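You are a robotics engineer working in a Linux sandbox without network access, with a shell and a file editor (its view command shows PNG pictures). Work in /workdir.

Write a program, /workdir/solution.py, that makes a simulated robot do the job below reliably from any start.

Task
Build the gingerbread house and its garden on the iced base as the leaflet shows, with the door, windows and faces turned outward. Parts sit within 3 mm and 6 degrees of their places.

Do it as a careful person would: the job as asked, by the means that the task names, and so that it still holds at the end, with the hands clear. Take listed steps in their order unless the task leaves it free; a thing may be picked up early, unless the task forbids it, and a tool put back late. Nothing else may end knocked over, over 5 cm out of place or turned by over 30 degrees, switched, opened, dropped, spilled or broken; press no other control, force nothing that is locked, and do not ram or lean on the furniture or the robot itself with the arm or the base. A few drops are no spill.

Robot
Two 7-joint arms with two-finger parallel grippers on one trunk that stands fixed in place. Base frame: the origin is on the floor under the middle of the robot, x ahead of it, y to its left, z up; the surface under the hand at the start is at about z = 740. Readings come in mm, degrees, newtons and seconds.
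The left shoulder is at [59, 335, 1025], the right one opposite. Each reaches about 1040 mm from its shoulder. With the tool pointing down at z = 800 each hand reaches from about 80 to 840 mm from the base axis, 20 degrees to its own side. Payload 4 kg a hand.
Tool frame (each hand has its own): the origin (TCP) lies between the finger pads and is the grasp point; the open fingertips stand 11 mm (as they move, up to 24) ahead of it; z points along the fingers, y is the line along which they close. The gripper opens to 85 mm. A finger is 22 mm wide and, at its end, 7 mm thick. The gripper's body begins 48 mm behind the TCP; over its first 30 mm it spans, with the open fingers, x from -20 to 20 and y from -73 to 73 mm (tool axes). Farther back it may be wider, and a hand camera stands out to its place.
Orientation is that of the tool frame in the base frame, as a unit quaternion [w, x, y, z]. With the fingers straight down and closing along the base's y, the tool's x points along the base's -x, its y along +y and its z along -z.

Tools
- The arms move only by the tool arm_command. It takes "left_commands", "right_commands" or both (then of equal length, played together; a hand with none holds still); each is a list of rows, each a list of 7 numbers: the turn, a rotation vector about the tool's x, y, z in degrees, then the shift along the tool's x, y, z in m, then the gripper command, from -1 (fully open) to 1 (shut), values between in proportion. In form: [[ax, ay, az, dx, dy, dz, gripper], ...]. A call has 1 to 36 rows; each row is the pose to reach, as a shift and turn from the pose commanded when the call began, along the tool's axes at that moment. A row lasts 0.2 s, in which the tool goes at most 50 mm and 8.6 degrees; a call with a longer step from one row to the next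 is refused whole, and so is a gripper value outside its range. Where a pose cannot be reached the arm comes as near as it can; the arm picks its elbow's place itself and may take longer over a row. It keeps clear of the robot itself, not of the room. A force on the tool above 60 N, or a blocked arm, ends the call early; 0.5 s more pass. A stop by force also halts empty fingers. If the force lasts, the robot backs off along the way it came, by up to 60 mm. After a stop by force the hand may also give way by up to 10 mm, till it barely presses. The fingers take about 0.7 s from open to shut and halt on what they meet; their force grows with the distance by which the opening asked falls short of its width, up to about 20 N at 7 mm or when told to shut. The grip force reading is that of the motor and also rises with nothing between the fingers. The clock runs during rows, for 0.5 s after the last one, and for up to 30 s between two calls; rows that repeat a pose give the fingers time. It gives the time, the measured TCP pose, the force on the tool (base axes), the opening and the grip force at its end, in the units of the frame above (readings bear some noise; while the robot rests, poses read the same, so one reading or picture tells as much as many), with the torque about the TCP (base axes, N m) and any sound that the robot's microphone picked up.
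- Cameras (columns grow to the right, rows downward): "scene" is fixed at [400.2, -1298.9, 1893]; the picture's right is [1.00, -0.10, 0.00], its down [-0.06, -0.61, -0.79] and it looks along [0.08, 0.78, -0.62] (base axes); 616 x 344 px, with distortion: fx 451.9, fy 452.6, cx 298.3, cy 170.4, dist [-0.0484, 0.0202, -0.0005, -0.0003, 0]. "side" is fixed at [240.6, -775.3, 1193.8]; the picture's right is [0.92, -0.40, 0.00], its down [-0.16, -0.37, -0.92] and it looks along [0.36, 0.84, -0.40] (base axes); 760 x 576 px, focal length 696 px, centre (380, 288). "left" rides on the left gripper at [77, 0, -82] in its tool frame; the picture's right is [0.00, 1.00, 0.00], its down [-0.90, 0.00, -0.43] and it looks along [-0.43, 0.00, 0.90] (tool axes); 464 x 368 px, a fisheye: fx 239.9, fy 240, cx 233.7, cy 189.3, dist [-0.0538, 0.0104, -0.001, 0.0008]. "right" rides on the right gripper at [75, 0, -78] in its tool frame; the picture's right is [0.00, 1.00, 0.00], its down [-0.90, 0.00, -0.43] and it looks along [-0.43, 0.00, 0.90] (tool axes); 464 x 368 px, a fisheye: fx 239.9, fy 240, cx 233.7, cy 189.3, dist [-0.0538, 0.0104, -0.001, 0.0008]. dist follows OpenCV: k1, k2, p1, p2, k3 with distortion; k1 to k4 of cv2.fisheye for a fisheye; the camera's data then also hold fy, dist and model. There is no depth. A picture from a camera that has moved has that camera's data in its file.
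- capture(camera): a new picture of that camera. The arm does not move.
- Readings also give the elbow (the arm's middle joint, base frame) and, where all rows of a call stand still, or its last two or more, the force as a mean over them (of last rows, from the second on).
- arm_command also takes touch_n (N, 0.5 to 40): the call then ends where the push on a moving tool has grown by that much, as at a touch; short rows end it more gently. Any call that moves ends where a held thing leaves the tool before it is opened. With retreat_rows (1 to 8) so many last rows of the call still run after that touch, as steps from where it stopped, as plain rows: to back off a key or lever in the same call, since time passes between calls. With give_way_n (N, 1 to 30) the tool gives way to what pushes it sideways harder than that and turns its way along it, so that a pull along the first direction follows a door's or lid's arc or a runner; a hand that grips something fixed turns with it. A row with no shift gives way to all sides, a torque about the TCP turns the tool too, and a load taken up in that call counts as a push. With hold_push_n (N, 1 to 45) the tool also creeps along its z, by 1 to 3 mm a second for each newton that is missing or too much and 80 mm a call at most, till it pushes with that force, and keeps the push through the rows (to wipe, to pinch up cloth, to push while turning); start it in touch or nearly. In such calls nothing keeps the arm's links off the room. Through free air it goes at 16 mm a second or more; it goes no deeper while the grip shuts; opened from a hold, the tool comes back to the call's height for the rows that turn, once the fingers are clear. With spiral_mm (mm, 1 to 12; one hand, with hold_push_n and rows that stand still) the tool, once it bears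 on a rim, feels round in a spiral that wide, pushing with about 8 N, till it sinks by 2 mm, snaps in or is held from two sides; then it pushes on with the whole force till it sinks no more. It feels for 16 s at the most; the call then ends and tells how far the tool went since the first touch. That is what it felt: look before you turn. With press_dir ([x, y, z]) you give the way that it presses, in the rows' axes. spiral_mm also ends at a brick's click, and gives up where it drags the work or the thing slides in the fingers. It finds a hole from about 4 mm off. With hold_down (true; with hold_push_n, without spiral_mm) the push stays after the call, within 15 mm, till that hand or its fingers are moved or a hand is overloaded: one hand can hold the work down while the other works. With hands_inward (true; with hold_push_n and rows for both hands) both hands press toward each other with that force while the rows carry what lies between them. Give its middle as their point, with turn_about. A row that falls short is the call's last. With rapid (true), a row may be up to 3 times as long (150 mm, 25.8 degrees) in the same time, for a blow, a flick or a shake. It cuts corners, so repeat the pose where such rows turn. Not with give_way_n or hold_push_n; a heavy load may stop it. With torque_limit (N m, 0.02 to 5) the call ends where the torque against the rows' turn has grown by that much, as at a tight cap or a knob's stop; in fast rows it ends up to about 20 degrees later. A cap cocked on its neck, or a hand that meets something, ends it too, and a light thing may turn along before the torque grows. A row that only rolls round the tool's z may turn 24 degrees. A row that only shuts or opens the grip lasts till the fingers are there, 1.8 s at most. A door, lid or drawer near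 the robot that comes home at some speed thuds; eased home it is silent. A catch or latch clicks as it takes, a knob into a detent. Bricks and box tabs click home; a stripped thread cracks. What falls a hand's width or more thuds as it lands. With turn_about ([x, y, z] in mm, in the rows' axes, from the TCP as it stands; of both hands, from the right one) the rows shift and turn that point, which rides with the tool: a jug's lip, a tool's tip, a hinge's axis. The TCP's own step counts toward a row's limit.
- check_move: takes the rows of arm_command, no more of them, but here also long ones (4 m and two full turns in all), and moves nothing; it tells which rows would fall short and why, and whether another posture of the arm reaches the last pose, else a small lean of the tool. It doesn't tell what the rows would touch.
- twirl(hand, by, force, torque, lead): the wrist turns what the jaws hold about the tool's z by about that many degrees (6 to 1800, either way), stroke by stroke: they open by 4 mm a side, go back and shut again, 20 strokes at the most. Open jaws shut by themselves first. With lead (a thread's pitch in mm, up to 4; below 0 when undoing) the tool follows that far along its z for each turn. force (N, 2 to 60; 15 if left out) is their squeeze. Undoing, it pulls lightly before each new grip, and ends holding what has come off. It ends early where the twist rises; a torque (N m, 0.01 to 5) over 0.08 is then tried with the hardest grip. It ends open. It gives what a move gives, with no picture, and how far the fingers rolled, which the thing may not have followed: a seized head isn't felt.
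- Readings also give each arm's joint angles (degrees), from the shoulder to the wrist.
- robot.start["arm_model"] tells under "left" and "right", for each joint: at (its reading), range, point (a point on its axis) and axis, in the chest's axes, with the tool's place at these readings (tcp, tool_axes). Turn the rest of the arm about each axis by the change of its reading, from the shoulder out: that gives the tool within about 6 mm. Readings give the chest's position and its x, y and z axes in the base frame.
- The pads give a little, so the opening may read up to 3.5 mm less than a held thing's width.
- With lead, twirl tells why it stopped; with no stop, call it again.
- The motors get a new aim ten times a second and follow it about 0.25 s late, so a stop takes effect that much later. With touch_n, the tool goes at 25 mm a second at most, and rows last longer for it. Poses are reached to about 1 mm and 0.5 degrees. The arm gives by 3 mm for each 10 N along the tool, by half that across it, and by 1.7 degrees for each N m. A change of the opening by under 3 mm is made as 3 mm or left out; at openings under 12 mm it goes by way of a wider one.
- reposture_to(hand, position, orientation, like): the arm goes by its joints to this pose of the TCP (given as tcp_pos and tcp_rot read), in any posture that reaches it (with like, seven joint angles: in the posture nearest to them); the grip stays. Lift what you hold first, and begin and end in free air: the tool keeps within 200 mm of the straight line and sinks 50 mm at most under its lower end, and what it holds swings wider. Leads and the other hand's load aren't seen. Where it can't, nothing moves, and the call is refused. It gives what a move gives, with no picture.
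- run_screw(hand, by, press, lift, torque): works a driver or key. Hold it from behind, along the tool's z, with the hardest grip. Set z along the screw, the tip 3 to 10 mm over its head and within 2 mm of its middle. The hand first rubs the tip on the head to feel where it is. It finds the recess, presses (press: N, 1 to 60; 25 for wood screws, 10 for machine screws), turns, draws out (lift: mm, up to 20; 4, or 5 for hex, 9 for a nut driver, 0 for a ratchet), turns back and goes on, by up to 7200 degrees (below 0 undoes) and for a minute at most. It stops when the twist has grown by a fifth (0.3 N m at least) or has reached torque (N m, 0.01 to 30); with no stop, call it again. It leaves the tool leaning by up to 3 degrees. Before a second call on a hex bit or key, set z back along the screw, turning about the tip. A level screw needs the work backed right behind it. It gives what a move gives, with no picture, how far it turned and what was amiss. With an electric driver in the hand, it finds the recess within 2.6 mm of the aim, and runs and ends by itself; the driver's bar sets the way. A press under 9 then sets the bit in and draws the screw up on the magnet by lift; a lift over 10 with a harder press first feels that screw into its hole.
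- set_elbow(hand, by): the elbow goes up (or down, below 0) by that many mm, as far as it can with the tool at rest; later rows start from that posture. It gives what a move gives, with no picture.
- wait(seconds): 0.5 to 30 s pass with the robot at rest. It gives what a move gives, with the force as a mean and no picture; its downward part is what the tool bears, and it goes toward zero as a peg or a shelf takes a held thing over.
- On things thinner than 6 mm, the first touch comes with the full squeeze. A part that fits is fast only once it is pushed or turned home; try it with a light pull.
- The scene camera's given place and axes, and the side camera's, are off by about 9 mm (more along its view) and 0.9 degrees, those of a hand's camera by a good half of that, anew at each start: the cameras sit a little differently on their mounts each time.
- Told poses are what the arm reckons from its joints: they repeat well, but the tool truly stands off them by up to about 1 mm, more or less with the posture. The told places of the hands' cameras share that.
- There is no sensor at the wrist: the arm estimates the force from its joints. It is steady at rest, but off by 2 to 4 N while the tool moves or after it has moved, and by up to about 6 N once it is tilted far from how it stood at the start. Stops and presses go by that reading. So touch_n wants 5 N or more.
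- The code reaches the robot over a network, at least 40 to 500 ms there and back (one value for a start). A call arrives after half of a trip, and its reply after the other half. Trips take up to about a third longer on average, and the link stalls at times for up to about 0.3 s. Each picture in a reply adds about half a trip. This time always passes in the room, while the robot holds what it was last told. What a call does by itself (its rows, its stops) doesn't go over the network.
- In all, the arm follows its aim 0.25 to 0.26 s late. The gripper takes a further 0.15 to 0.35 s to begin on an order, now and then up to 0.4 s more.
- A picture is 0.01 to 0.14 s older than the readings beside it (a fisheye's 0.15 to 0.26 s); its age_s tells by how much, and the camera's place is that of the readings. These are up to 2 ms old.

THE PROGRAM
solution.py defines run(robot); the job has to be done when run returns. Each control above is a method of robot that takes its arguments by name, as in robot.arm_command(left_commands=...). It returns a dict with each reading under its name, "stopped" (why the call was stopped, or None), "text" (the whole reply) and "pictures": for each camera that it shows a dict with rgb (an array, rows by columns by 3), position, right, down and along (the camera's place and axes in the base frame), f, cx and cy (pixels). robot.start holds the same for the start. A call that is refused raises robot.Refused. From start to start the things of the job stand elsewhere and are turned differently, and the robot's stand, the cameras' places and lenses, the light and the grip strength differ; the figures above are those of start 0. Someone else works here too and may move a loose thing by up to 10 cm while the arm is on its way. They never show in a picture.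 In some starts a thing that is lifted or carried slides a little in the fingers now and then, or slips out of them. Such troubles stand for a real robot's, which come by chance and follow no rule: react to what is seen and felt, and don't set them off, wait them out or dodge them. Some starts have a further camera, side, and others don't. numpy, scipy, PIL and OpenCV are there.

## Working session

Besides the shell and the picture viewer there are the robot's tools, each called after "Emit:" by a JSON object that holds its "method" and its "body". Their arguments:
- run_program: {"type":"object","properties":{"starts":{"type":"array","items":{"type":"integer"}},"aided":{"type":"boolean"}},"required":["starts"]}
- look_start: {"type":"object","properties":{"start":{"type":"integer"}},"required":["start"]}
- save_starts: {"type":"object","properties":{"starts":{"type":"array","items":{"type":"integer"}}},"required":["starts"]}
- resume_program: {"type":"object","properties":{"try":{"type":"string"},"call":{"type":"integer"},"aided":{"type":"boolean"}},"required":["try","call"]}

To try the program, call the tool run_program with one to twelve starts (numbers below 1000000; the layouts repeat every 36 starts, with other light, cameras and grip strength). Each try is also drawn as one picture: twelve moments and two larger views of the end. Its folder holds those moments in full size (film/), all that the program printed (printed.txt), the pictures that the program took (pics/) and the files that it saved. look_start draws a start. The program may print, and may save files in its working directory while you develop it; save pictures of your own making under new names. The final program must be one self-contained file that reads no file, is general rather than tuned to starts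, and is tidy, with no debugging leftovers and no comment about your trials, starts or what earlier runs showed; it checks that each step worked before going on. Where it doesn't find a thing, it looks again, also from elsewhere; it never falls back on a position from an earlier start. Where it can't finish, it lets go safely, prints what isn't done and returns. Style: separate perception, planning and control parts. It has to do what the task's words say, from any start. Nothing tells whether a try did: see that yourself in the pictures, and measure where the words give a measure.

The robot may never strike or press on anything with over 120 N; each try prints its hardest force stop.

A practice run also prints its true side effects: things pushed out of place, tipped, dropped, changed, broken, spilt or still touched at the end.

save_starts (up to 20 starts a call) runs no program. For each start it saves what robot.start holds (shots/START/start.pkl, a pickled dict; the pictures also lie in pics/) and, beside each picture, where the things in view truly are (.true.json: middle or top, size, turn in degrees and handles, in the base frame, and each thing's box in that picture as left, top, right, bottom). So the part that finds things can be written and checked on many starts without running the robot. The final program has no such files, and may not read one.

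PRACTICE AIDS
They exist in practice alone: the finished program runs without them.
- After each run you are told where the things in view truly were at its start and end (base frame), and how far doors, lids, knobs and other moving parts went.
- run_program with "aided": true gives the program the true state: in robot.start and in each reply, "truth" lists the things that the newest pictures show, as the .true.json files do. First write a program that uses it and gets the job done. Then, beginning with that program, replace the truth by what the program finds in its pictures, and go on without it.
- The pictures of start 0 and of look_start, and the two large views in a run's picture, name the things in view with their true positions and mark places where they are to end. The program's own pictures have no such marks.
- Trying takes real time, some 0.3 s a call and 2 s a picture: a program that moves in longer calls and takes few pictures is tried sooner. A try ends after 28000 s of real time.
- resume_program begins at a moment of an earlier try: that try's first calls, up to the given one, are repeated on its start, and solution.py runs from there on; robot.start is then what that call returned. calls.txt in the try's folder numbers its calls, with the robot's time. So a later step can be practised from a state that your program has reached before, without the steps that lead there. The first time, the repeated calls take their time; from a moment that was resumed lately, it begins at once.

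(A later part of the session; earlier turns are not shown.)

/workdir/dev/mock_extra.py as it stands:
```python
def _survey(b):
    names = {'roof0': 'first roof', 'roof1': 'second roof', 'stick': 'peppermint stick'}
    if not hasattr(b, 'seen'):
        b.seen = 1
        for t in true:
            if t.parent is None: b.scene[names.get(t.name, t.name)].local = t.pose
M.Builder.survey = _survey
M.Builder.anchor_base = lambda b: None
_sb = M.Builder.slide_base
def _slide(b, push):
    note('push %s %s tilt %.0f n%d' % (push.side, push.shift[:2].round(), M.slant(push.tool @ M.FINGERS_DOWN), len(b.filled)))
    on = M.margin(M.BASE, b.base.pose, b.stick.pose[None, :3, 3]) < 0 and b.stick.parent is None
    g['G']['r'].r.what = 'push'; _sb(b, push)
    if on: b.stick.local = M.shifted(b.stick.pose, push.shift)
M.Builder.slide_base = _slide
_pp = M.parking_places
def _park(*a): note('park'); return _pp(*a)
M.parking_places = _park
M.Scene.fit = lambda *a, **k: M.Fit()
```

```bash
cd /workdir && cat src/3_perception.py
```

```text
# =====================================================================================
# Perception
# =====================================================================================

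WORK_AREA = ((200.0, 960.0), (-660.0, 660.0))

# How far a thing may be from where it is thought to be, along and about its axes
FLAT = (6, 6, 0.02, 0.01, 0.01, 1.5)
STEADY = (0.12, 0.12, 0.01, 0.01, 0.01, 0.03)
IN_SLOT = (0.7, 0.7, 0.2, 4, 0.2, 0.6)
IN_HOLE = (0.5, 0.5, 0.2, 2.5, 2.5, 4)
IN_HAND = (4, 1.5, 4, 0.5, 4, 0.5)
SIDEWAYS = (0.01, 2, 0.01, 0.4, 0.01, 0.3)
UPWARD = (0.3, 0.3, 8, 0.1, 0.1, 0.1)
LET_GO = (2, 2, 2, 3, 2, 2)

# A picture tells little about how far off a round rod is
ROD_IN_HAND = {CANE: (4, 1, 0.3, 0.01, 0.01, 0.5), STICK: (0.5, 1, 0.3, 0.01, 1, 0.5)}
ROD_LET_GO = {CANE: IN_HOLE, STICK: (0.5, 2, 0.5, 0.01, 1, 2)}

# How a cookie may slide between the fingers: when it is carried, and when it misses its slot
SLIPS = list(itertools.product(np.arange(-8, 8.1, 0.5), [0], (-8, -4, 0)))
RISES = [(0, 0, z) for z in range(13)]

# How things look from above: size, colours, colours beside them, headings to try, further turns that look alike
FOOTPRINTS = {BASE: (BASE_SIZE, WHITE, GREY | TAN, range(0, 180, 5), (0, 180)),
              RACK: (RACK_SIZE, TAN, PALE, range(0, 180, 5), (0, 90, 180, 270)),
              ROOF: (ROOF_SIZE, BROWN | RED, GREY, range(0, 180, 5), (0, 180)),
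              LEAFLET: (LEAFLET_FOOT, WHITE, GREY, range(-120, -55, 5), (0,))}


def in_work_area(point):
    return all(low < value < high for value, (low, high) in zip(point, WORK_AREA))


def classify(rgb, table_colour):
    """The colour class of every pixel, judged against the colour of the table."""
    level = np.log((rgb + 3) / (table_colour + 3))
    warm, yellow, light = level[..., 0] - level[..., 1], level[..., 1] - level[..., 2], level[..., 1]
    rules = [((warm < -0.18) & (yellow > 0.1), GREEN),
             ((warm > 0.13) & (yellow < 0.4 * warm) & (level[..., 0] > -1.0), RED),
             ((warm > 0.37) | ((warm > 0.27) & (light < -0.9)), BROWN),
             (light < -0.85, DARK),
             ((warm > 0.13) & (yellow > 0.2), TAN),
             (light > 0.22, WHITE)]
    return np.select(*zip(*rules), GREY).astype(np.uint8)


class Calibration:
    """How one arm's joints and its camera stand off from what the robot tells."""

    SIGMA = np.r_[5.0, 5.0, 9.0, [0.6] * 3, [0.1] * 7]

    def __init__(self, arm_model, chest):
        self.model, self.chest = arm_model, chest
        self.values = np.zeros(13)
        self.table_colour = None

    def joint_axes(self, angles):
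        """A point on each joint's axis and its direction, in the base frame."""
        pose, points, axes = self.chest, [], []
        for point, axis, at, angle in zip(self.model["point"], self.model["axis"], self.model["at"], angles):
            points.append(apply(pose, point))
            axes.append(pose[:3, :3] @ unit(axis))
            pose = turned(pose, axes[-1] * (angle - at), points[-1])
        return np.array(points), np.array(axes)

    def bend(self, joints):
        """The motion that takes a told pose of the hand to the true one."""
        points, axes = joints
        turns = self.values[6:, None] * axes
        return from_step(np.r_[np.cross(points, np.radians(turns)).sum(0), turns.sum(0)])


class View:
    """One picture of a hand's camera, with the solids of the hands that may stand in it."""

    def __init__(self, picture, calibration, angles, hands):
        self.calibration, self.joints = calibration, calibration.joint_axes(angles)
        axes = Rotation.from_matrix(np.array([picture[k] for k in ("right", "down", "along")]).T)
        self.told = make_pose(axes.as_matrix(), picture["position"])
        self.focal = np.array([picture["f"], picture.get("fy", picture["f"])])
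        self.centre = np.array([picture["cx"], picture["cy"]])
        self.distortion = np.array(picture["dist"][:4], float)
        self.rgb, self.hands = np.asarray(picture["rgb"], np.float32), hands
        self.update()
        if calibration.table_colour is None:
            calibration.table_colour = self.table_colour()
        self.labels = classify(cv2.GaussianBlur(self.rgb, (3, 3), 0.6), calibration.table_colour)

    def update(self, correction=np.eye(4)):
        """Takes up the arm's newest calibration."""
        self.pose = correction @ self.calibration.bend(self.joints) @ self.told @ from_step(self.calibration.values[:6])
        self.eye = self.pose[:3, 3]

    def project(self, points):
        local = (points - self.eye) @ self.pose[:3, :3]
        radius = np.hypot(local[..., 0], local[..., 1]) + 1e-9
        angle = np.arctan2(radius, local[..., 2])
        bent = angle * np.polyval(np.r_[self.distortion[::-1], 1], angle ** 2)
        return local[..., :2] * (bent / radius)[..., None] * self.focal + self.centre

    def rays(self, pixels):
        flat = (pixels - self.centre) / self.focal
        bent = angle = norm(flat, axis=-1, keepdims=True) + 1e-9
        for _ in range(6):
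            angle = bent / np.polyval(np.r_[self.distortion[::-1], 1], angle ** 2)
        return np.concatenate([flat / bent * np.sin(angle), np.cos(angle)], -1) @ self.pose[:3, :3].T

    def at_height(self, pixels, z):
        rays = self.rays(pixels)
        return self.eye + rays * ((z - self.eye[2]) / rays[..., 2])[..., None]

    def shows(self, pixels, margin=5):
        size = np.array(self.rgb.shape[1::-1])
        inside = (pixels > margin).all(-1) & (pixels < size - 1 - margin).all(-1)
        return inside & (norm(pixels - self.centre, axis=-1) < self.focal[0] * 0.98 - margin)

    def sample(self, image, pixels, mode=cv2.INTER_NEAREST):
        pixels = np.clip(pixels, -1e3, 1e4).astype(np.float32)
        return cv2.remap(image, pixels[..., 0], pixels[..., 1], mode)

    def labels_at(self, points):
        """The colour class in which a grid of points appears; 0 outside the picture."""
        pixels = self.project(points)
        return self.sample(self.labels, pixels) * self.shows(pixels)

    def table_colour(self):
        pixels = self.project(plan_grid(((280, 700), (-450, 450)), 8, TABLE_Z))
        colours = self.sample(self.rgb, pixels)[self.shows(pixels)]
        colours = colours[(np.ptp(colours, axis=1) < 0.2 * colours.max(1)) & (colours.min(1) > 70)]
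        return np.median(colours[colours[:, 1] <= np.percentile(colours[:, 1], 70)], axis=0)

    def first_hits(self, things, rays):
        return first_hits(solids_of(things) + self.hands, self.eye, rays)

    def visible(self, features, things):
        """Those of the features that this picture should show clearly."""
        point, tangent, _, first, second = features.vectors.transpose(1, 0, 2)
        sight = unit(self.eye - point)
        facing = np.where(features.codes[:, 0] == OUTLINE, dot(first, sight) * dot(second, sight) < 0, dot(first, sight) > 0.3)
        keep = facing & (np.abs(dot(tangent, sight)) < 0.97) & self.shows(self.project(point))
        features, sight = features[keep], sight[keep]
        point, tangent, outward, first, _ = features.vectors.transpose(1, 0, 2)
        outline = features.codes[:, 0] == OUTLINE
        across = unit(np.cross(tangent, sight))
        across *= np.sign(dot(across, outward))[:, None]
        features.vectors[outline, 2] = across[outline]
        pixel_size = norm(self.eye - point, axis=1, keepdims=True) / self.focal[0]
        probes = point + np.where(outline[:, None], 2.5 * pixel_size * across, 0.5 * first)
        entry, behind = self.first_hits(things, probes - self.eye)
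        return features[(entry > 0.998) & ~(outline & (np.where(behind, behind, GREY) & ~features.codes[:, 2] > 0))]

    def match(self, features, radius):
        """Looks across each feature for its change of colour.

        Gives which were found, how many pixels off, and how that offset grows with a shift and a
        turn (about the origin of the base frame) of the feature.
        """
        point, tangent, outward = features.vectors.transpose(1, 0, 2)[:3]
        pixel = self.project(point)
        slopes = np.stack([self.project(point + 0.1 * axis) - pixel for axis in np.eye(3)], -1) / 0.1
        normal = unit(np.einsum("nij,nj->ni", slopes, tangent))[:, ::-1] * [1, -1]
        normal *= np.sign(dot(normal, np.einsum("nij,nj->ni", slopes, outward)))[:, None]
        gradient = np.einsum("ni,nij->nj", normal, slopes)
        offsets = np.arange(-radius - 5, radius + 5.1, 0.5)
        line = pixel[:, None] + normal[:, None] * offsets[:, None]
        colours, labels = self.sample(self.rgb, line, cv2.INTER_LINEAR), self.sample(self.labels, line)
        near = np.exp(-(offsets[10:-10] / radius) ** 2)
        found, offset = find_edges(colours, labels, features.codes, near)
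        lines = features.codes[:, 0] == LINE
        found[lines], offset[lines] = find_lines(colours[lines], labels[lines], features.codes[lines], near)
        return found, offset / 2 + offsets[0], np.c_[gradient, np.radians(np.cross(point, gradient))]


def window(profiles, shift):
    """The searched part of profiles that have ten spare samples at each end, moved by some samples."""
    return profiles[:, 10 + shift:profiles.shape[1] - 10 + shift]


def around(profiles, best, reach):
    return profiles[np.arange(len(best))[:, None], best[:, None] + np.arange(-reach, reach + 1)]


def find_edges(colours, labels, codes, weight):
    """In each profile, the step from the inside colours to the outside colours, to a fraction of a sample."""
    inside, outside = labels & codes[:, 1:2] > 0, labels & codes[:, 2:3] > 0
    fits = (sum(window(inside, -k) * 1 for k in range(2, 7)) >= 2) & (sum(window(outside, k) * 1 for k in range(2, 7)) >= 3)
    strength = fits * norm(window(colours, 2) - window(colours, -2), axis=2) * weight
    best = strength.argmax(1) + 10
    part = around(colours, best, 5)
    start, step = part[:, :2].mean(1), part[:, -2:].mean(1) - part[:, :2].mean(1)
    share = np.clip(dot(part - start[:, None], step[:, None]) / (dot(step, step)[:, None] + 1), 0, 1)
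    return (strength.max(1) > 4) & (norm(step, axis=1) > 15), best + 5.5 - share.sum(1)


def find_lines(colours, labels, codes, weight):
    """In each profile, the middle of a light line on the outside colours."""
    blue, outside = colours[..., 2], labels & codes[:, 2:3] > 0
    fits = np.all([sum(window(outside, s * k) * 1 for k in range(5, 11)) >= 2 for s in (-1, 1)], axis=0)
    strength = fits * (window(blue, 0) - np.maximum(window(blue, -8), window(blue, 8))) * weight
    best = strength.argmax(1) + 10
    part = around(blue, best, 8)
    part = np.maximum(part - (part.max(1) + part.min(1))[:, None] / 2, 0) + 1e-6
    return strength.max(1) > 10, best + part @ np.arange(-8, 9) / part.sum(1)


def plan_grid(area, spacing, z):
    x, y = np.meshgrid(*(np.arange(a, b, spacing) for a, b in area), indexing="ij")
    return np.stack([x, y, np.full(x.shape, z)], -1).astype(float)


def twist_map(pose):
    """Turns a step in the axes of a pose into a shift and a turn about the base frame's origin."""
    rotation, result = pose[:3, :3], np.zeros((6, 6))
    result[:3, :3] = result[3:, 3:] = rotation
    result[:3, 3:] = np.radians(np.cross(pose[:3, 3], rotation.T).T)
    return result


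def solve_robustly(rows, offsets, sigma, so_far, scale):
    """The step that best explains the offsets, outliers aside, for unknowns with a known spread."""
    rows, known = rows * sigma, so_far / np.maximum(sigma, 1e-9)
    step, weight = np.zeros(len(sigma)), np.ones(len(offsets))
    for width in (4 * scale, 2 * scale, scale, scale):
        weight = 1.5 / (1 + ((offsets - rows @ step) / width) ** 2)
        step = np.linalg.solve((rows.T * weight) @ rows + np.eye(len(sigma)), (rows.T * weight) @ offsets - known)
    return step * sigma


class Fit:
    """The motion that brings a model onto a picture, and the share of its features that then agree."""

    def __init__(self, change=np.eye(4), step=np.zeros(6), hits=0, count=0):
        self.change, self.step, self.hits, self.count = change, step, hits, count
        self.score = hits / max(count, 20)


class Scene:
    """What is known of the things on the table."""

    def __init__(self):
        self.things = {}

    def __getitem__(self, name):
        return self.things[name]

    def __iter__(self):
        return iter(self.things.values())

    def add(self, thing):
        self.things[thing.name] = thing
        return thing

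    def copy(self):
        scene = Scene()
        for thing in self:
            scene.add(Thing(thing.name, thing.model, thing.pose)).put(thing.pose, scene.things.get(getattr(thing.parent, "name", None)))
        return scene

    def family(self, thing):
        return [thing] + [other for other in self if other.parent is thing]

    def cloud(self, without=()):
        return np.vstack([np.zeros((0, 3))] + [apply(t.pose, t.model.cloud) for t in self if t not in without])

    def fit(self, views, thing, sigma, radii, about=None, start=np.eye(4), members=None):
        """Fits a thing with all that stands on it, without changing it.

        sigma is the expected error along and about the axes of the pose 'about'; radii are the
        search widths in pixels; start is a motion to try first.
        """
        local, sigma = thing.local, np.array(sigma, float)
        about = start @ (thing.pose if about is None else about)
        members = members or self.family(thing)
        things = list(dict.fromkeys(list(self) + members))
        total, change, seen = np.zeros(6), start, None
        for k, radius in enumerate(list(radii) + [2]):
            if seen is None or k == len(radii) - 1:
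                thing.correct(change)
                features = sum((t.model.features.moved(t.pose) for t in members), Features())
                seen = [(view, view.visible(features, things).moved(inverse(change))) for view in views]
                seen = [(view, chosen) for view, chosen in seen if len(chosen)]
                thing.local = local
                if not seen:
                    return Fit()
            found, offsets, rows = map(np.concatenate, zip(*(v.match(f.moved(change), radius) for v, f in seen)))
            if k == len(radii):
                return Fit(change, total, int((found & (np.abs(offsets) < 1.2)).sum()), len(found))
            total += solve_robustly(rows[found] @ twist_map(about), offsets[found], sigma, total, max(0.6, radius / 5))
            change = about @ from_step(total) @ inverse(about) @ start


def calibrate(views, scene, level):
    """Finds the errors of the arms and their cameras, and the base's pose, from pictures of its slots."""
    base = scene["base"]
    owners = list(dict.fromkeys(view.calibration for view in views))
    sigma = np.concatenate([[20.0, 20.0, 0.02, 0.01, 0.01, 5.0] if level else [20.0] * 3 + [5.0] * 3]
                           + [Calibration.SIGMA] * len(owners))
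    origin = frame(*base.pose[:2, 3], TABLE_Z + BASE_SIZE[2], rz=heading(base.pose)) if level else base.pose
    total = np.zeros(6)
    # Each picture is matched on its own first, so that large errors cannot mislead the common fit.
    guides = [scene.fit([view], base, (8, 8, 8, 1, 1, 2), (12, 6, 3)).change @ base.pose for view in views]
    for radius in (3, 3, 2, 2):
        base.put(origin @ from_step(total), None)
        all_rows, all_offsets, counts = [], [], []
        for view, guide in zip(views, guides or [base.pose] * len(views)):
            seen = view.visible(SLOTS.features.moved(guide), list(scene)[1:])
            found, offsets, rows = view.match(seen, radius) if len(seen) else (np.zeros(0, bool), np.zeros(0), np.zeros((0, 6)))
            rows, offsets = rows[found], offsets[found]
            offsets = offsets + rows @ to_step(guide @ inverse(base.pose))
            points, axes = view.joints
            column = 6 + 13 * owners.index(view.calibration)
            full = np.zeros((len(rows), len(sigma)))
            full[:, :6] = rows @ twist_map(origin)
            full[:, column:column + 6] = -rows @ twist_map(view.pose)
            full[:, column + 6:column + 13] = -rows @ np.c_[np.radians(np.cross(points, axes)), axes].T
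            all_rows.append(full), all_offsets.append(offsets), counts.append(len(seen))
        so_far = np.concatenate([total] + [owner.values for owner in owners])
        step = solve_robustly(np.vstack(all_rows), np.concatenate(all_offsets), sigma, so_far, 5.0 if guides else 0.6)
        total, guides = total + step[:6], None
        for k, owner in enumerate(owners):
            owner.values = owner.values + step[6 + 13 * k:19 + 13 * k]
        for view in views:
            view.update()
    base.put(origin @ from_step(total), None)
    return [float((np.abs(offsets) < 0.8).sum()) / max(count, 20) for offsets, count in zip(all_offsets, counts)]


def find_rectangles(view, size, wanted, unwanted, angles):
    """Poses of the likeliest level rectangles of a colour."""
    spacing = 4.0
    grid = plan_grid(WORK_AREA, spacing, TABLE_Z + size[2])
    labels = view.labels_at(grid)
    evidence = (labels & wanted > 0).astype(np.float32) - (labels & unwanted > 0)
    half = int(math.hypot(*size[:2]) / 2 / spacing) + 6
    x, y = np.mgrid[-half:half + 1, -half:half + 1] * spacing
    scores = []
    for angle in angles:
        c, s = direction(angle)[:2]
        beyond = np.maximum(np.abs(c * x + s * y) - size[0] / 2, np.abs(c * y - s * x) - size[1] / 2)
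        inside, ring = beyond < 0, (beyond >= 0) & (beyond < 18)
        kernel = (inside / inside.sum() - 0.6 * ring / ring.sum()).astype(np.float32)
        scores.append(cv2.filter2D(evidence, -1, kernel, borderType=cv2.BORDER_CONSTANT))
    best, turn, poses = np.max(scores, axis=0), np.argmax(scores, axis=0), []
    while len(poses) < 8 and best.max() > 0.45:
        cell = np.unravel_index(best.argmax(), best.shape)
        poses.append(frame(*grid[cell], rz=angles[turn[cell]]))
        best[norm(grid - grid[cell], axis=2) < max(min(size[:2]) * 0.9, 80)] = 0
    return poses


def locate(scene, views, thing):
    """Searches the pictures for a thing on the table, and moves it there. Tells whether it was found."""
    *footprint, turns = FOOTPRINTS[thing.model]
    others = scene.cloud(without=scene.family(thing))
    sigma = {BASE: (15, 15, 6, 3, 3, 5), LEAFLET: (15, 15, 0.1, 0.1, 0.1, 3)}.get(thing.model, (15, 15, 4, 0.7, 0.7, 5))
    fits = []
    for view in views:
        for pose in find_rectangles(view, *footprint):
            if (norm(others - pose[:3, 3], axis=1) > 30).all():
                starts = (on_table(thing.model, pose @ frame(rz=turn)) @ inverse(thing.pose) for turn in turns)
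                fits += [scene.fit([view], thing, sigma, (10, 5, 3, 2), start=start) for start in starts]
    best = max(fits, key=lambda fit: fit.hits / (fit.count + 100), default=Fit())
    if best.hits >= 40 and best.score > 0.5:
        thing.correct(best.change)
        return True
    return False


def confirm(scene, views, thing):
    """Refits a thing that lies on the table. Tells whether it is about where it was thought to be."""
    members = [member for member in scene.family(thing) if member.model not in (CANE, STICK)]
    fit = scene.fit(views, thing, FLAT, (10, 5, 3, 2), None, on_table(thing.model, thing.pose) @ inverse(thing.pose), members)
    if fit.score > 0.5:
        thing.correct(fit.change)
    return fit.score > 0.5


def register(scene, view):
    """Lines a picture up with the base's slots, or follows a base that has slid a little. False if it is not there."""
    base = scene["base"]
    tight, loose = (scene.fit([view], base, sigma, radii, members=[Thing("slots", SLOTS, np.eye(4), base)])
                    for sigma, radii in ((STEADY, (2, 2)), (FLAT, (12, 6, 3, 2))))
    if loose.score > 0.5 and loose.hits > 1.3 * tight.hits + 15:
        base.correct(loose.change)
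        return True
    view.update(inverse(tight.change))
    return tight.count < 40 or tight.score > 0.3


def measure(scene, view, part, sigma, about=None):
    """Refits a part. Tells whether it was seen."""
    if part.model is STICK:
        part.put(align_stick(view, part.pose), part.parent)
    fit = scene.fit([view], part, sigma, (12, 6, 3, 2), about)
    if fit.score > 0.4:
        part.correct(fit.change)
    return fit.score > 0.4


def measure_edge_on(scene, view, part, tool, slides):
    """Finds how a cookie has slid in its plane between the fingers, from where its brown ends in the picture."""
    fan = view.eye + np.array([(-math.sin(angle), 0, math.cos(angle)) for angle in np.arange(-0.3, 1.3, 0.002)]) @ tool[:3, :3].T * 140
    flat = apply(inverse(part.pose), fan) * (1, 0, 1)
    rays = apply(part.pose, np.r_[flat - (0, 1, 0), flat + (0, 1, 0)]) - view.eye
    labels, own = view.labels_at(view.eye + rays[None])[0], BROWN | GREEN
    behind, colours = view.first_hits([thing for thing in scene if thing is not part], rays)
    evidence = ((labels & own > 0) & (colours & own == 0)) * 1.0 - (labels & PALE > 0)

    def worth(slide):
        covered = first_hits(solids_of([part]), view.eye - part.pose[:3, :3] @ slide, rays)[0] < behind
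        return evidence[covered].sum() - np.abs(slide) @ (1.5, 0, 1.5)

    part.put(part.pose @ frame(*max(slides, key=worth)), part.parent)


def measure_stem(scene, view, cane):
    """Finds how a held cane has turned about its hook, from its pink and from how it covers the dark holes in the base."""
    base = scene["base"].pose
    pixels = view.project(apply(cane.pose, (0, 0, -TAB_DEPTH))).round() + np.mgrid[-22:23, -22:23].reshape(2, -1).T
    ground = apply(inverse(base), view.at_height(pixels, base[2, 3]))
    over_hole = np.min([norm(ground - (x, CANE_Y, 0), axis=1) for x in CANE_X], axis=0) < 5
    red, green, _ = (view.sample(view.rgb, pixels[None])[0] / view.calibration.table_colour).T
    dark, rays = view.sample(view.labels, pixels[None])[0] & (BROWN | DARK) > 0, view.rays(pixels)
    evidence = np.where(over_hole, 1 - 2.0 * dark, ~dark * np.clip(8 * (red - green) / (red + green + 0.01) - 0.1, -0.1, 0.3))

    def pose(turn):
        return cane.pose @ frame(*HOOK, *turn) @ inverse(frame(*HOOK))

    def worth(turn):
        return evidence[np.isfinite(CANE.solids[0].entry(pose(turn), view.eye, rays))].sum() - 0.5 * norm(turn)

    best = np.zeros(2)
    for step in (1.5, 0.3):
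        best = max(best + step * np.mgrid[-5:6, -5:6].reshape(2, -1).T, key=worth)
    cane.put(pose(best), cane.parent)


def red_streaks(scene, view):
    """For each straight red streak that no known thing explains: its length and the pixels at its two ends."""
    red = cv2.morphologyEx(np.uint8(view.labels == RED), cv2.MORPH_CLOSE, np.ones((3, 3)))
    count, blobs = cv2.connectedComponents(red)
    things = [thing for thing in scene if thing.model not in (BASE, STICK)]
    for k in range(1, count):
        pixels = np.argwhere(blobs == k)[:, ::-1].astype(float)
        pixels = pixels[view.shows(pixels) & (view.rays(pixels)[:, 2] < -0.4)]
        if len(pixels) >= 20 and np.isfinite(view.first_hits(things, view.rays(pixels))[0]).mean() < 0.4:
            points = view.at_height(pixels, TABLE_Z + 10)
            middle = points.mean(0)
            axes = np.linalg.svd(points - middle, full_matrices=False)[2]
            along, across = axes[:2] @ (points - middle).T
            if across.std() < min(8.0, np.ptp(along) / 5) and in_work_area(middle):
                yield np.ptp(along), view.project(middle + np.outer([along.min(), along.max()], axes[0]))


def resting_heights(base, ends):
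    """The heights of a stick's ends as it lies on the table, on the base or against its edge."""
    shares = np.linspace(0, 1, 51)
    points = apply(inverse(base.pose), ends[0] + np.outer(shares, ends[1] - ends[0]))
    over = shares[(np.abs(points[:, :2]) < np.array(BASE_SIZE[:2]) / 2 - 3).all(1)]
    if len(over) < 3 or over.min() <= 0.5 <= over.max():
        rise = np.full(2, len(over) >= 3)
    else:
        rise = np.array([0, 1 / over.min()] if over.min() > 0.5 else [1 / (1 - over.max()), 0])
    return TABLE_Z + STICK_RADIUS + BASE_SIZE[2] * rise


def align_stick(view, pose):
    """The stick's pose, moved along itself to where its red ends sharply; its other end may fade to white."""
    shifts, half, eye = np.arange(-30, 30, 0.25), STICK_LENGTH / 2, apply(inverse(pose), view.eye)
    drop = np.zeros(len(shifts))
    for end, step, across in itertools.product((-1, 1), (-3, -2, -1, 1, 2, 3), range(-6, 7, 2)):
        outline = half + STICK_RADIUS * abs(eye[0] - end * half) / norm(eye[1:])
        line = np.outer(shifts + end * (outline + step), (1, 0, 0)) + (0, across, 0)
        red, green, blue = view.sample(view.rgb, view.project(apply(pose, line))[None], cv2.INTER_LINEAR)[0].T
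        drop -= np.sign(step) * np.maximum(red - green - 2 * np.abs(green - blue), 0)
    return pose @ frame(shifts[drop.argmax()])


def stick_axis(pose, share=1.0, count=15):
    return apply(pose, np.outer(np.linspace(-share, share, count), (STICK_LENGTH / 2, 0, 0)))


def lies_on_stick(base):
    return slant(base.pose) > 0.8


def find_stick_end(scene, views):
    """The pose of the stick under the base, with its x toward the end that shows; None if no end does."""
    base, found = scene["base"], []
    for view in views:
        for length, pixels in red_streaks(scene, view):
            ends = view.at_height(pixels, TABLE_Z + STICK_RADIUS)
            inner, outer = sorted(ends, key=lambda end: margin(BASE, base.pose, end[None]))
            pose = along_line(outer - unit(outer - inner) * STICK_LENGTH / 2, outer - inner)
            if margin(BASE, base.pose, stick_axis(pose)) < 0 < margin(BASE, base.pose, outer[None]) and view.shows(view.project(outer), 15):
                found.append((norm(view.eye - outer) / length, pose))
    return min(found, key=lambda entry: entry[0], default=(0, None))[1]


def find_stick(scene, views):
    """The pose of the stick from the nearest picture that shows all of it lying, or None."""
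    found, things = [], [thing for thing in scene if thing.model not in (BASE, STICK)]
    for view in views:
        for length, pixels in red_streaks(scene, view):
            if 0.62 < length / STICK_LENGTH < 1.25:
                ends = view.at_height(pixels, TABLE_Z + 13)
                for _ in range(3):
                    ends = view.at_height(view.project(ends), resting_heights(scene["base"], ends))
                    pose = align_stick(view, along_line(ends.mean(0), ends[1] - ends[0]))
                    ends = stick_axis(pose, count=2)
                axis = stick_axis(pose, 1.06)
                if view.shows(view.project(axis)).all() and (view.first_hits(things, axis - view.eye)[0] > 1).all():
                    found.append((norm(view.eye - pose[:3, 3]), pose))
    return min(found, key=lambda entry: entry[0], default=(0, None))[1]
```

```bash
cd /workdir && cat dev/hook.py dev/res.sh dev/sm.sh dev/lg.sh dev/m_all.py; cat dev/plan.py; ls runs | tail -20
```

```text
import pickle, sys, traceback, time, os
np.set_printoptions(precision=2, suppress=True, linewidth=200)
_log = open('log.txt', 'a')
def log(*a): _log.write(' '.join(map(str, a)) + '\n'); _log.flush()
class _Robot:
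    def __init__(s, r, n=0): s.r = r; s.start = r.start; s.Refused = r.Refused; s.n = n; s.truth = {}; s.npic = 0; s.t = r.start.get('time_s', 0)
    def __getattr__(s, name):
        f = getattr(s.r, name)
        def call(**kw):
            s.n += 1
            rep = f(**kw)
            s.t = rep.get('time_s', s.t)
            if name == 'capture': s.pic = rep['pictures'][kw['camera']]; s.truth = rep.get('truth', [])
            txt = rep.get('text', '')
            snd = [l for l in txt.split('\n') if 'sound' in l.lower() or 'crash' in l or 'thud' in l]
            if rep.get('stopped') or snd: log('   !! call', s.n, name, rep.get('stopped'), snd)
            if rep.get('stopped'): log('      text:', txt[:700].replace('\n', ' | '))
            return rep
        return call
G = {}
def _state(b):
    return dict(things={t.name: (t.local.copy(), getattr(t.parent, 'name', None) or getattr(t.parent, 'side', None)) for t in b.scene},
                arms={s: (a.calibration.values.copy(), a.calibration.table_colour, a.aim, a.asked, a.load and a.load.name) for s, a in b.arms.items()},
                filled=dict(b.filled), readings={k: v for k, v in b.arms['left'].readings.items() if k not in ('pictures', 'truth')}, n=G['r'].n)
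def _restore(b, st):
    for n, (l, p) in st['things'].items():
        b.scene[n].local = l; b.scene[n].parent = b.arms.get(p) or b.scene.things.get(p)
    for s, (v, c, aim, asked, load) in st['arms'].items():
        a = b.arms[s]; a.calibration.values = v; a.calibration.table_colour = c; a.aim = aim; a.asked = asked; a.load = b.scene.things.get(load)
    b.filled = dict(st['filled'])
def _wrap(cls, name, before=None, after=None):
    f = getattr(cls, name) if isinstance(cls, type) else cls[name]
    def g(*a, **k):
        if before: before(*a, **k)
        r = f(*a, **k)
        if after: after(r, *a, **k)
        return r
    if isinstance(cls, type): setattr(cls, name, g)
    else: cls[name] = g
def _after_look(v, arm):
    r = G['r']; r.npic += 1; v.tag = 'v%03d' % r.n
    pickle.dump((r.pic, arm.side, _state(G['b']), r.truth), open(v.tag + '.pkl', 'wb'))
    log('  look', v.tag, arm.side, 't', r.t)
_wrap(Arm, 'look', after=_after_look)
def _after_fit(f, scene, views, thing, sigma, radii, about=None, start=None, members=None):
    if sys._getframe(2).f_code.co_name in ('measure', 'sight', 'confirm') or (members and sigma is STEADY):
        log('    fit', thing.name, len(views), f.step, '%d/%d' % (f.hits, f.count))
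_wrap(Scene, 'fit', after=_after_fit)
def _after_follow(r, arm, poses, stride=42.0, **o):
    e = to_step(inverse(poses[-1]) @ arm.pose)
    log('  move', G['r'].n, arm.side, poses[-1][:3, 3], 'err', e, 'F', arm.read('ft_force'), 'w', arm.opening, arm.read('finger_force'), 'j', np.round(arm.read('joint angles')).astype(int), 'tw %.0f' % arm.twist, 't', G['r'].t, r or '')
_wrap(Arm, 'follow', after=_after_follow)
_wrap(Arm, 'grip', after=lambda r, arm, w: log('  grip', G['r'].n, arm.side, w, arm.opening, arm.read('finger_force')))
_wrap(globals(), 'calibrate', after=lambda r, views, scene, level: log('  cal', level, np.array(r), scene['base'].pose[:3, 3], round(heading(scene['base'].pose), 2), round(slant(scene['base'].pose), 2), *['\n     %s' % a.calibration.values for a in G['b'].arms.values()]))
_wrap(globals(), 'locate', after=lambda r, scene, views, t: log('  locate', t.name, r, t.pose[:3, 3], round(heading(t.pose), 1)))
_wrap(globals(), 'find_stick', after=lambda r, scene, views: log('  stick', None if r is None else (r[:3, 3], round(heading(r), 1), round(slant(r), 1))))
def _true(part, pose=None):
    tr = G['r'].truth; pose = part.pose if pose is None else pose
    if not tr: return ''
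    B = [t for t in tr if 'iced' in t['name']]
    if B: G['bo'] = (np.array(B[0]['centre']) - apply(G['b'].base.pose, BASE.middle)) * (1, 1, 0)
    c = apply(pose, part.model.middle); t = min(tr, key=lambda t: norm(np.array(t['centre']) - c))
    return 'true %s %s dyaw %.1f tilt %s' % (t['name'][-8:], pose[:3, :3].T @ (np.array(t['centre']) - c - G.get('bo', 0)), (t['yaw'] - heading(pose) + 45) % 90 - 45, t['tilt'])
_wrap(globals(), 'measure', after=lambda r, scene, view, part, sigma, about=None: log('    measured', r, part.name, _true(part)))
_wrap(globals(), 'measure_edge_on', before=lambda scene, view, part, *a: G.update(p0=part.pose), after=lambda r, scene, view, part, *a: log('    slid', to_step(inverse(G['p0']) @ part.pose)[:3], _true(part)))
_wrap(globals(), "measure_stem", before=lambda scene, view, part: G.update(p0=part.pose), after=lambda r, scene, view, part: log("    stem", to_step(inverse(G["p0"]) @ part.pose), _true(part)))
def _before_pick(b, p):
    pickle.dump(_state(b), open('s%03d.pkl' % G['r'].n, 'wb'))
    log('PICK', p.part.name, p.side, 'call', G['r'].n, 'cost %.1f' % p.cost, 'lean', p.lean, 'hold', to_step(p.hold.tool @ FINGERS_DOWN), 'cpu %.0f' % time.process_time())
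_wrap(Builder, 'pick', before=_before_pick)
def _after_check(r, b, plan):
    part = plan.pick.part; goal = b.base.pose @ plan.goal
    log('  DONE', plan.place.name, 'est err', to_step(inverse(goal) @ part.pose), _true(part, goal))
_wrap(Builder, 'put', before=lambda b, plan, parent: (log('PUT', plan.place.name, 'call', G['r'].n)))
_wrap(Builder, 'check', after=_after_check)
def _mark(what):
    def f(b, *a):
        pickle.dump(_state(b), open('s%03d.pkl' % G['r'].n, 'wb')); log(what, 'call', G['r'].n, *[(x.side, x.shift.round()) for x in a if isinstance(x, Push)])
    return f
_wrap(Builder, 'slide_base', before=_mark('PUSH'))
_wrap(Builder, 'draw_out', before=_mark('DRAW'))
_wrap(globals(), 'find_stick_end', after=lambda r, scene, views: log('  stick end', None if r is None else (r[:3, 3], round(heading(r), 1))))
_print = print
def print(*a): _print(*a); log('SAY', *a)
def begin(robot, state=None):
    st = pickle.load(open(state, 'rb')) if state else None
    G['r'] = r = _Robot(robot, st['n'] if st else 0)
    if st: r.start = {**st['readings'], **robot.start}
    G['b'] = b = Builder(r)
    if st: _restore(b, st)
    return b
def run(robot):
    t0 = time.time()
    try: main(robot)
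    except Exception: log(traceback.format_exc()); _print(traceback.format_exc()[-150:])
    log('END sim', G['r'].t, 'pics', G['r'].npic, 'cpu %.0f' % time.process_time())
    pickle.dump(_state(G['b']), open('end.pkl', 'wb'))
def old_slots(b):
    b.base.local = b.base.local @ frame(1.4)
    for t in b.scene:
        if t.parent is b.base: t.local = frame(-1.4) @ t.local
    b.filled = {k: (n, frame(-1.4) @ g) for k, (n, g) in b.filled.items()}
    for rack, contents in RACK_CONTENTS.items():
        for n, m, p in contents:
            if m is CANE and b.scene[n].parent is b.scene[rack]: b.scene[n].local = p
#!/bin/bash
# res.sh RUN CALL [python body]: builds a solution that resumes from a pickled state
d=$(ls -d /workdir/runs/$1* | head -1); f=$(printf "$d/s%03d.pkl" $2); ls $f || exit 1
cat > /workdir/dev/m_res.py <<E
def main(robot):
    b = begin(robot, '$f')
    ${3:-b.survey = lambda: None; b.build()}
E
cd /workdir && python dev/build.py dev/hook.py dev/m_res.py && python -c "import solution"
#!/bin/bash
# summary of runs: sm.sh RUN [pattern]
for d in runs/$1*; do echo "== $d"; grep -E "${2:-DONE|SAY|END|Trouble|Setback|Error|!!}" $d/log.txt | sed -e 's/  */ /g' -e 's/\[ /[/g' -e 's/; the commanded.*//' -e 's/the force on the tool changed by as much as was asked/touch/' | cut -c1-${W:-140}; done
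#!/bin/bash
# condensed log: lg.sh run [from-pattern] [lines]
sed -n "/${2:-PICK}/,\$p" runs/$1*/log.txt | grep -v -E "text:|!! call|${X:-zzz}" | sed -e 's/ j \[.*\] tw/ tw/' -e 's/  */ /g' -e 's/\[ /[/g' -e 's/ t [0-9.]*//' -e 's/stopped in row \([0-9]*\).*/STOP\1/' -e 's/-0\. /0 /g' -e 's/0\. /0 /g' | cut -c1-${W:-150} | head -${3:-60}
def main(robot):
    begin(robot).build()
from dev.rv import *
def fullscene(s):
    """true scene with leaflet, tilted base from the start pictures"""
    p=f'/workdir/shots/{s}/scene.pkl'
    sc=truescene(s); T=truth(s)
    if not os.path.exists(p):
        st=pickle.load(open(f'shots/{s}/start.pkl','rb')); C=cals(st)
        vs=[mkview(st['pictures'][h],st,h,C) for h in ('left','right')]
        L=sc.add(Thing('leaflet',LEAFLET,NOWHERE)); locate(sc,vs,L); B=sc['base'].pose
        if named(T,'base')[0]['tilt']:
            n=sum((sc.fit([v],sc['base'],(15,15,8,4,4,3),(14,8,5,3,2)).change@B)[:3,2] for v in vs); n=unit(n)
            t=named(T,'base')[0]; B=turned(shifted(B,(0,0,t['centre'][2]-748)),unit(np.cross(UP,n))*t['tilt'],B[:3,3])
        pickle.dump((L.pose,B),open(p,'wb'))
    Lp,B=pickle.load(open(p,'rb')); sc.add(Thing('leaflet',LEAFLET,Lp)); sc['base'].local=B
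    st=named(T,'stick'); sc['stick'].local=frame(*st[0]['centre'],rz=st[0]['yaw']+90) if st else NOWHERE
    return sc
def planview(sc,title,extra=()):
    im=np.full((400,560,3),110,np.uint8); P=lambda p:(int(280-p[1]/2),int(400-(p[0]-150)/2))
    for t in sc:
        col={BASE:(255,255,255),RACK:(230,200,100),ROOF:(150,80,20),STICK:(255,0,0),LEAFLET:(180,180,255)}.get(t.model,(90,40,0))
        for p in apply(t.pose,t.model.cloud): cv2.circle(im,P(p),2,col,-1)
    B=sc['base'].pose
    for f in apply(B,SLOTS.features.vectors[:,0]): cv2.circle(im,P(f),1,(0,0,0),-1)
    if slant(B)>.5: cv2.arrowedLine(im,P(B[:3,3]),P(B[:3,3]+unit(B[:3,2]*(1,1,0))*120),(0,0,255),2)
    for pts,c in extra: cv2.polylines(im,[np.array([P(p) for p in pts])],True,c,2)
    cv2.line(im,P((250,560)),P((250,-560)),(0,0,0),1); cv2.putText(im,title,(3,20),0,0.7,(255,255,0),2)
    return im
if __name__=='__main__':
    import sys
    ims=[]
    for s in map(int,sys.argv[1:]):
        sc=fullscene(s); ims.append(planview(sc,'%d t%.0f'%(s,slant(sc['base'].pose))))
    sv('a',grid(ims,3))
036_start57
037_start57
038_start57
039_start19
039_start22
039_start5
040_start5
041_start0
041_start12
041_start17
042_start12
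043_start12
043_start20
043_start4
044_start0
044_start20
044_start4
045_start20
046_start20
047_start4
```

```bash
cd /workdir && cat dev/mock.py; cat dev/rv.py; W=190 dev/lg.sh 047 PICK 110
```

```text
"""offline dry run with perfect perception: python -m dev.mock LAYOUTS  (runs sol.py + hook in /tmp/mock)"""
import sys, os, time, pickle, types
from dev.plan import fullscene
import numpy as np
os.makedirs('/tmp/mock', exist_ok=True)
def dry(s):
    true = fullscene(s); st = pickle.load(open(f'/workdir/shots/{s}/start.pkl', 'rb'))
    d = '/tmp/mock/%d' % s; os.makedirs(d, exist_ok=True); os.chdir(d); open('log.txt', 'w').close()
    M = types.ModuleType('m'); g = M.__dict__
    exec(compile(open('/workdir/sol.py').read(), '/workdir/sol.py', 'exec'), g)
    notes = []
    def note(t):
        if t not in notes: notes.append(t)
    class Robot:
        class Refused(Exception): pass
        def __init__(r):
            r.start = {k: v for k, v in st.items() if k != 'pictures'}; r.rd = dict(r.start); r.t = 0; r.n = 0
            r.pose = {h: M.make_pose(M.Rotation.from_quat(np.roll(st[h + '_tcp_rot'], -1)).as_matrix(), st[h + '_tcp_pos']) for h in ('left', 'right')}
        def arm_command(r, **kw):
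            h = 'left' if 'left_commands' in kw else 'right'; rows = np.array(kw[h + '_commands']); assert 1 <= len(rows) <= 36
            prev0 = p0 = prev = r.pose[h]; sg = 1 if h == 'left' else -1; j = list(r.rd[h + '_joint angles']); b = g['G']['b']; arm = b.arms[h]; r.n += 1
            w = (1 - rows[-1, 6]) * 42.5; cloud = b.scene.cloud(without=[arm.load])
            for row in rows:
                p = p0 @ M.from_step(np.r_[row[3:6] * 1000, row[:3]]); dist, ang = M.gap(prev, p); prev = p
                if dist > 50 or ang > 8.6: raise r.Refused('step')
                reach, bend, tw = M.posture(h, p); j[6] = sg * (tw + 360 * round((sg * j[6] - tw) / 360))
                if reach > 734 or abs(j[6]) > 168 or bend > 118: note('LIMIT@%s' % r.what)
                if dist > 8 and M.clearance(M.hand_boxes(w), p, cloud) < 0.3: note('HIT@%s' % r.what); os.environ.get('V') and print('HIT',r.what,[f.name for f in __import__('traceback').extract_stack()][-12:-2:1][-9:],'row',[i for i,x in enumerate(rows) if (x==row).all()][0],len(rows),p[:3,3].round(),prev0[:3,3].round(),w,[t.name for t in b.scene if M.clearance(M.hand_boxes(w),p,M.apply(t.pose,t.model.cloud))<.3])
            r.pose[h] = prev; r.t += 0.2 * len(rows) + 0.7
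            r.rd.update({h + '_tcp_pos': list(prev[:3, 3]), h + '_tcp_rot': list(np.roll(M.Rotation.from_matrix(prev[:3, :3]).as_quat(), 1)), h + '_joint angles': j,
                         h + '_gripper_width': w, h + '_finger_force': 3.0, 'stopped': None, 'time_s': r.t, 'text': ''})
            return dict(r.rd)
    robot = Robot(); robot.what = 'survey'; pics = [0]
    def look(arm): pics[0] += 1
    names = {'roof0': 'first roof', 'roof1': 'second roof', 'stick': 'peppermint stick'}
    def survey(b):
        for t in true:
            if t.parent is None: b.scene[names.get(t.name, t.name)].local = t.pose
        if b.stick.pose[0, 3] > 0: b.stick.local = g['MOCK_STICK'](b) if 'MOCK_STICK' in g else b.stick.local
    M.Arm.look = look; M.Builder.survey = survey; M.Builder.sight = lambda b, v, p: True
    M.register = M.measure = M.confirm = M.locate = lambda *a, **k: True
    M.measure_edge_on = lambda *a, **k: None
    if os.path.exists('/workdir/dev/mock_extra.py'): exec(open('/workdir/dev/mock_extra.py').read(), dict(globals(), M=M, g=g, true=true, layout=s, note=note))
    exec(compile(open('/workdir/dev/hook.py').read().replace("_wrap(Arm, 'look', after=_after_look)", '').replace("pickle.dump(_state(b), open('s%03d.pkl' % G['r'].n, 'wb'))", ''), 'hook', 'exec'), g)
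    g['_print'] = lambda *a: note(' '.join(map(str, a)))
    g['_wrap'](M.Builder, 'pick', before=lambda b, p: setattr(robot, 'what', p.part.name))
    g['main'] = lambda r: g['begin'](r).build()
    t0 = time.process_time(); M.run(robot)
    print('%2d' % s, 'filled', len(g['G']['b'].filled), 'calls', robot.n, 'pics', pics[0], 'cpu %.0f' % (time.process_time() - t0), notes, flush=True)
    os.chdir('/workdir')
if __name__ == '__main__':
    for s in sys.argv[1:]: dry(int(s))
"""replay helpers: load views pickled by the hook"""
from dev.tp import *
import glob, os
class _R:
    def __init__(s,start): s.start=start
def builder(st):
    b=Builder(_R(st['readings']))
    for n,(l,p) in st['things'].items():
        if n in b.scene.things:
            b.scene[n].local=l; b.scene[n].parent=b.arms.get(p) or b.scene.things.get(p)
    for s,(v,c,aim,asked,load) in st['arms'].items():
        a=b.arms[s]; a.calibration.values=v; a.calibration.table_colour=c; a.aim=aim; a.asked=asked; a.load=b.scene.things.get(load)
    b.filled=dict(st['filled'])
    return b
def load(path,state=None):
    pic,side,st,tr=pickle.load(open(path,'rb'))
    if state is not None:
        st=dict(st); 
        st['arms']={s:(state['arms'][s][0],state['arms'][s][1])+st['arms'][s][2:] for s in st['arms']}
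    b=builder(st); a=b.arms[side]
    v=View(pic,a.calibration,a.read('joint angles'),solids_of([a.hand])[:9]+solids_of([a.other.hand])); v.tag=os.path.basename(path)[:4]; v.side=side
    return b,v,tr
def endviews(run):
    st=pickle.load(open(run+'/end.pkl','rb')); b=builder(st); vs=[]
    for p in sorted(glob.glob(run+'/v*.pkl')):
        pic,side,s,tr=pickle.load(open(p,'rb')); a=b.arms[side]; a.readings.update(s['readings'])
        v=View(pic,a.calibration,a.read('joint angles'),solids_of([a.hand])[:9]+solids_of([a.other.hand])); v.tag=os.path.basename(p)[:4]; v.side=side; vs.append(v)
    return b,vs
PICK pointed tree right call 319 cost 2.1 lean 3 hold [-22.83 0 69.11 0 -12. 0 ] cpu 1
 move 320 left [380 620 1090.] err [0.47 -2.49 -0.72 0.1 0.22 -0.07] F [0.6, -1.1, 0.6] w 85.2 0.0 tw -90 
 move 322 right [780.88 -240.07 869.94] err [-0.57 1.2 -0.5 0.1 0.05 -0.03] F [0.3, -1.1, 0.8] w 33.6 0.0 tw -88 
 look v323 right
 fit garden rack 1 [-1.45 -0.23 0 0 0 -0.31] 113/170
 fit pointed tree 1 [0 -0.98 0.02 -0.74 0.01 -0.42] 65/79
 move 324 right [780.17 -239.05 854.98] err [-0.28 0.71 0.38 -0.14 0.04 -0.01] F [0.6, -0.5, 2.9] w 33.6 0.1 tw -86 
 move 325 right [782.2 -238.54 815.03] err [0.34 0.2 -0.23 -0.14 0.04 -0.02] F [-0.9, -0.7, -0.5] w 33.6 0.2 tw -85 
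 grip 326 right 23 22.5 0.2
 grip 327 right 6.4 7.2 0.0
 grip 328 right 23 23.1 0.1
 grip 329 right 6.33 7.2 0.9
 grip 330 right 23 23.1 0.0
 grip 331 right 6.260000000000001 7.2 1.9
 move 332 right [781.68 -238.33 830.17] err [0.05 0.59 -0.62 -0.2 0.11 -0.15] F [0.1, -2.0, -1.9] w 6.9 1.3 tw -85 
PUT pointed tree call 332
 move 333 right [400.58 -22.19 911.24] err [1.48 1.5 -1.19 -0.28 0.1 0.2 ] F [-0.6, -0.2, -2.1] w 6.9 1.3 tw -30 
 look v334 right
 fit base 1 [-0.05 -0.06 0 0 0 -0.01] 43/65
 fit forked tree 1 [-0.05 0.66 0.04 1.85 0.05 -0.13] 47/55
 slid [0 0 0.] true e cookie [1.7 -0.41 0.2 ] dyaw 0.4 tilt 1
 move 335 right [400.37 -21.32 904.24] err [0.29 0.07 -0.41 0.3 0.13 0.11] F [0.4, 2.0, 1.2] w 6.9 1.4 tw -30 
 move 336 right [400.79 -21.44 825.29] err [0.37 0.69 -0.02 0.05 0.08 0 ] F [0.1, -2.6, 2.0] w 6.9 2.2 tw -26 
 look v337 right
 slid [0 0 4.] true e cookie [2. -0.82 -3.93] dyaw 0.3 tilt 0
 grip 338 right 15 14.7 0.1
 move 339 right [401.56 -21.2 875.23] err [0.08 -0.12 -0.01 0 0 0.01] F [1.7, -0.6, -2.6] w 14.7 0.2 tw -28 
 move 340 right [447.54 -70.16 901.11] err [0.17 1.01 -0.44 -0.04 0.17 0.08] F [-0.6, -0.7, -1.9] w 85.2 0.1 tw 0 
 look v341 right
 fit base 1 [0 0.04 0 0 0 0 ] 11/18
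 fit pointed tree 1 [2.55 -0.42 -1.36 -1.58 0.18 0.55] 63/74
 measured True pointed tree true e cookie [-0.96 -0.73 1.36] dyaw -0.3 tilt 0
 DONE pointed tree est err [1.65 -0.2 -1.36 -1.58 0.18 0.55] true e cookie [0.84 0.42 0.01] dyaw 0.3 tilt 0
PICK front cane right call 341 cost 0.2 lean 0 hold [10.2 0 68.6 0 0 -90 ] cpu 5
 move 342 right [721.1 -324.28 879.65] err [-0.7 0.42 0.76 -0.03 -0.02 0.1 ] F [-0.1, -2.1, -0.7] w 40.8 0.1 tw -11 
 look v343 right
 fit garden rack 1 [1.37 0.27 0 0 0 -0.15] 97/111
 fit front cane 1 [0.01 0.02 -0.04 -0.66 0.24 1.43] 58/84
 move 344 right [722.62 -323.95 864.6 ] err [0.12 -0.16 -0.12 -0.19 -0.03 -0.08] F [0.0, -0.5, -0.6] w 40.8 0.1 tw -12 
 move 345 right [721.01 -319.52 824.88] err [0.21 -0.26 0.38 -0.19 -0.02 -0.09] F [0.9, -1.7, 1.7] w 40.8 0.1 tw -12 
 grip 346 right 24.5 27.3 4.4
 move 347 right [721.75 -320.9 839.41] err [-0.06 0.01 -0.42 0.33 -0.07 -0.05] F [-0.1, -1.4, 0.1] w 27.3 4.4 tw -12 
PUT left cane call 347
 move 348 right [559.03 101.53 846.02] err [0.62 0.43 -0.92 -0.08 -0.19 -0.17] F [0.0, -1.1, 0.3] w 27.3 4.6 tw -45 
 look v349 right
 fit base 1 [0.1 -0.06 0 0 0 0 ] 50/62
 fit front cane 1 [0.01 -0.05 0.1 0 0 0.06] 41/66
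 measured True front cane true ndy cane [0.21 -0.1 0.11] dyaw -0.8 tilt 3
 stem [0.52 0.52 -0.1 0.6 -0.6 0 ] true ndy cane [-0.04 -0.34 0.11] dyaw -0.8 tilt 3
 move 350 right [559.51 102.41 839.13] err [0.39 -0.13 0.27 -0.09 -0.13 -0.13] F [0.1, 0.6, 2.0] w 27.3 4.9 tw -45 
 move 351 right [559.78 101.66 827.14] err [-0.25 -0.26 0.8 0.03 -0.17 -0.09] F [-0.4, 1.1, 2.1] w 27.3 4.1 tw -45 
 look v352 right
 fit front cane 1 [-0.05 -0.13 -0.23 0.01 0 0 ] 42/63
 measured True front cane true ndy cane [0.32 0.06 0.95] dyaw -0.8 tilt 2
 move 353 right [560.75 101.51 826.38] err [-0.06 -0.69 -0.57 0.09 -0.03 -0.06] F [-1.6, 0.6, 2.0] w 27.3 4.4 tw -45 
 grip 354 right 35 34.8 0.0
 move 355 right [559.47 102. 876.91] err [0.12 0.28 -0.16 0 0 0.01] F [0.9, -0.3, -2.3] w 34.8 0.1 tw -46 
 move 356 right [517.46 127.16 879.34] err [0.5 0.57 -0.37 0.1 0.32 0.07] F [0.9, -0.4, 2.0] w 85.2 0.0 tw -45 
 look v357 right
 fit base 1 [0.07 -0.26 0 0 0 0 ] 58/88
 fit front cane 1 [-0.06 0.11 -0.05 -2.32 3.47 -3.46] 51/68
 measured True front cane true ndy cane [0.51 -0.08 0.55] dyaw 1.8 tilt 5
 DONE left cane est err [-0.06 0.11 -0.05 -2.32 3.47 -3.46] true ndy cane [2.06 0.39 -0.21] dyaw -1.7 tilt 5
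SAY Setback: the right cane is out of reach.
SAY Setback: the right cane is out of reach.
SAY Setback: the right cane is out of reach.
SAY Setback: the right cane is out of reach.
SAY Setback: the right cane is out of reach.
SAY Setback: the right cane is out of reach.
SAY Stopped: the right cane is out of reach. Not done: right cane.
 move 358 right [380 -620 1090.] err [-2.5 0.73 1.22 -0.1 -0.14 0.12] F [-0.3, 0.5, 0.4] w 85.2 0.2 tw -45 
END sim 811.6 pics 8 cpu 19
```

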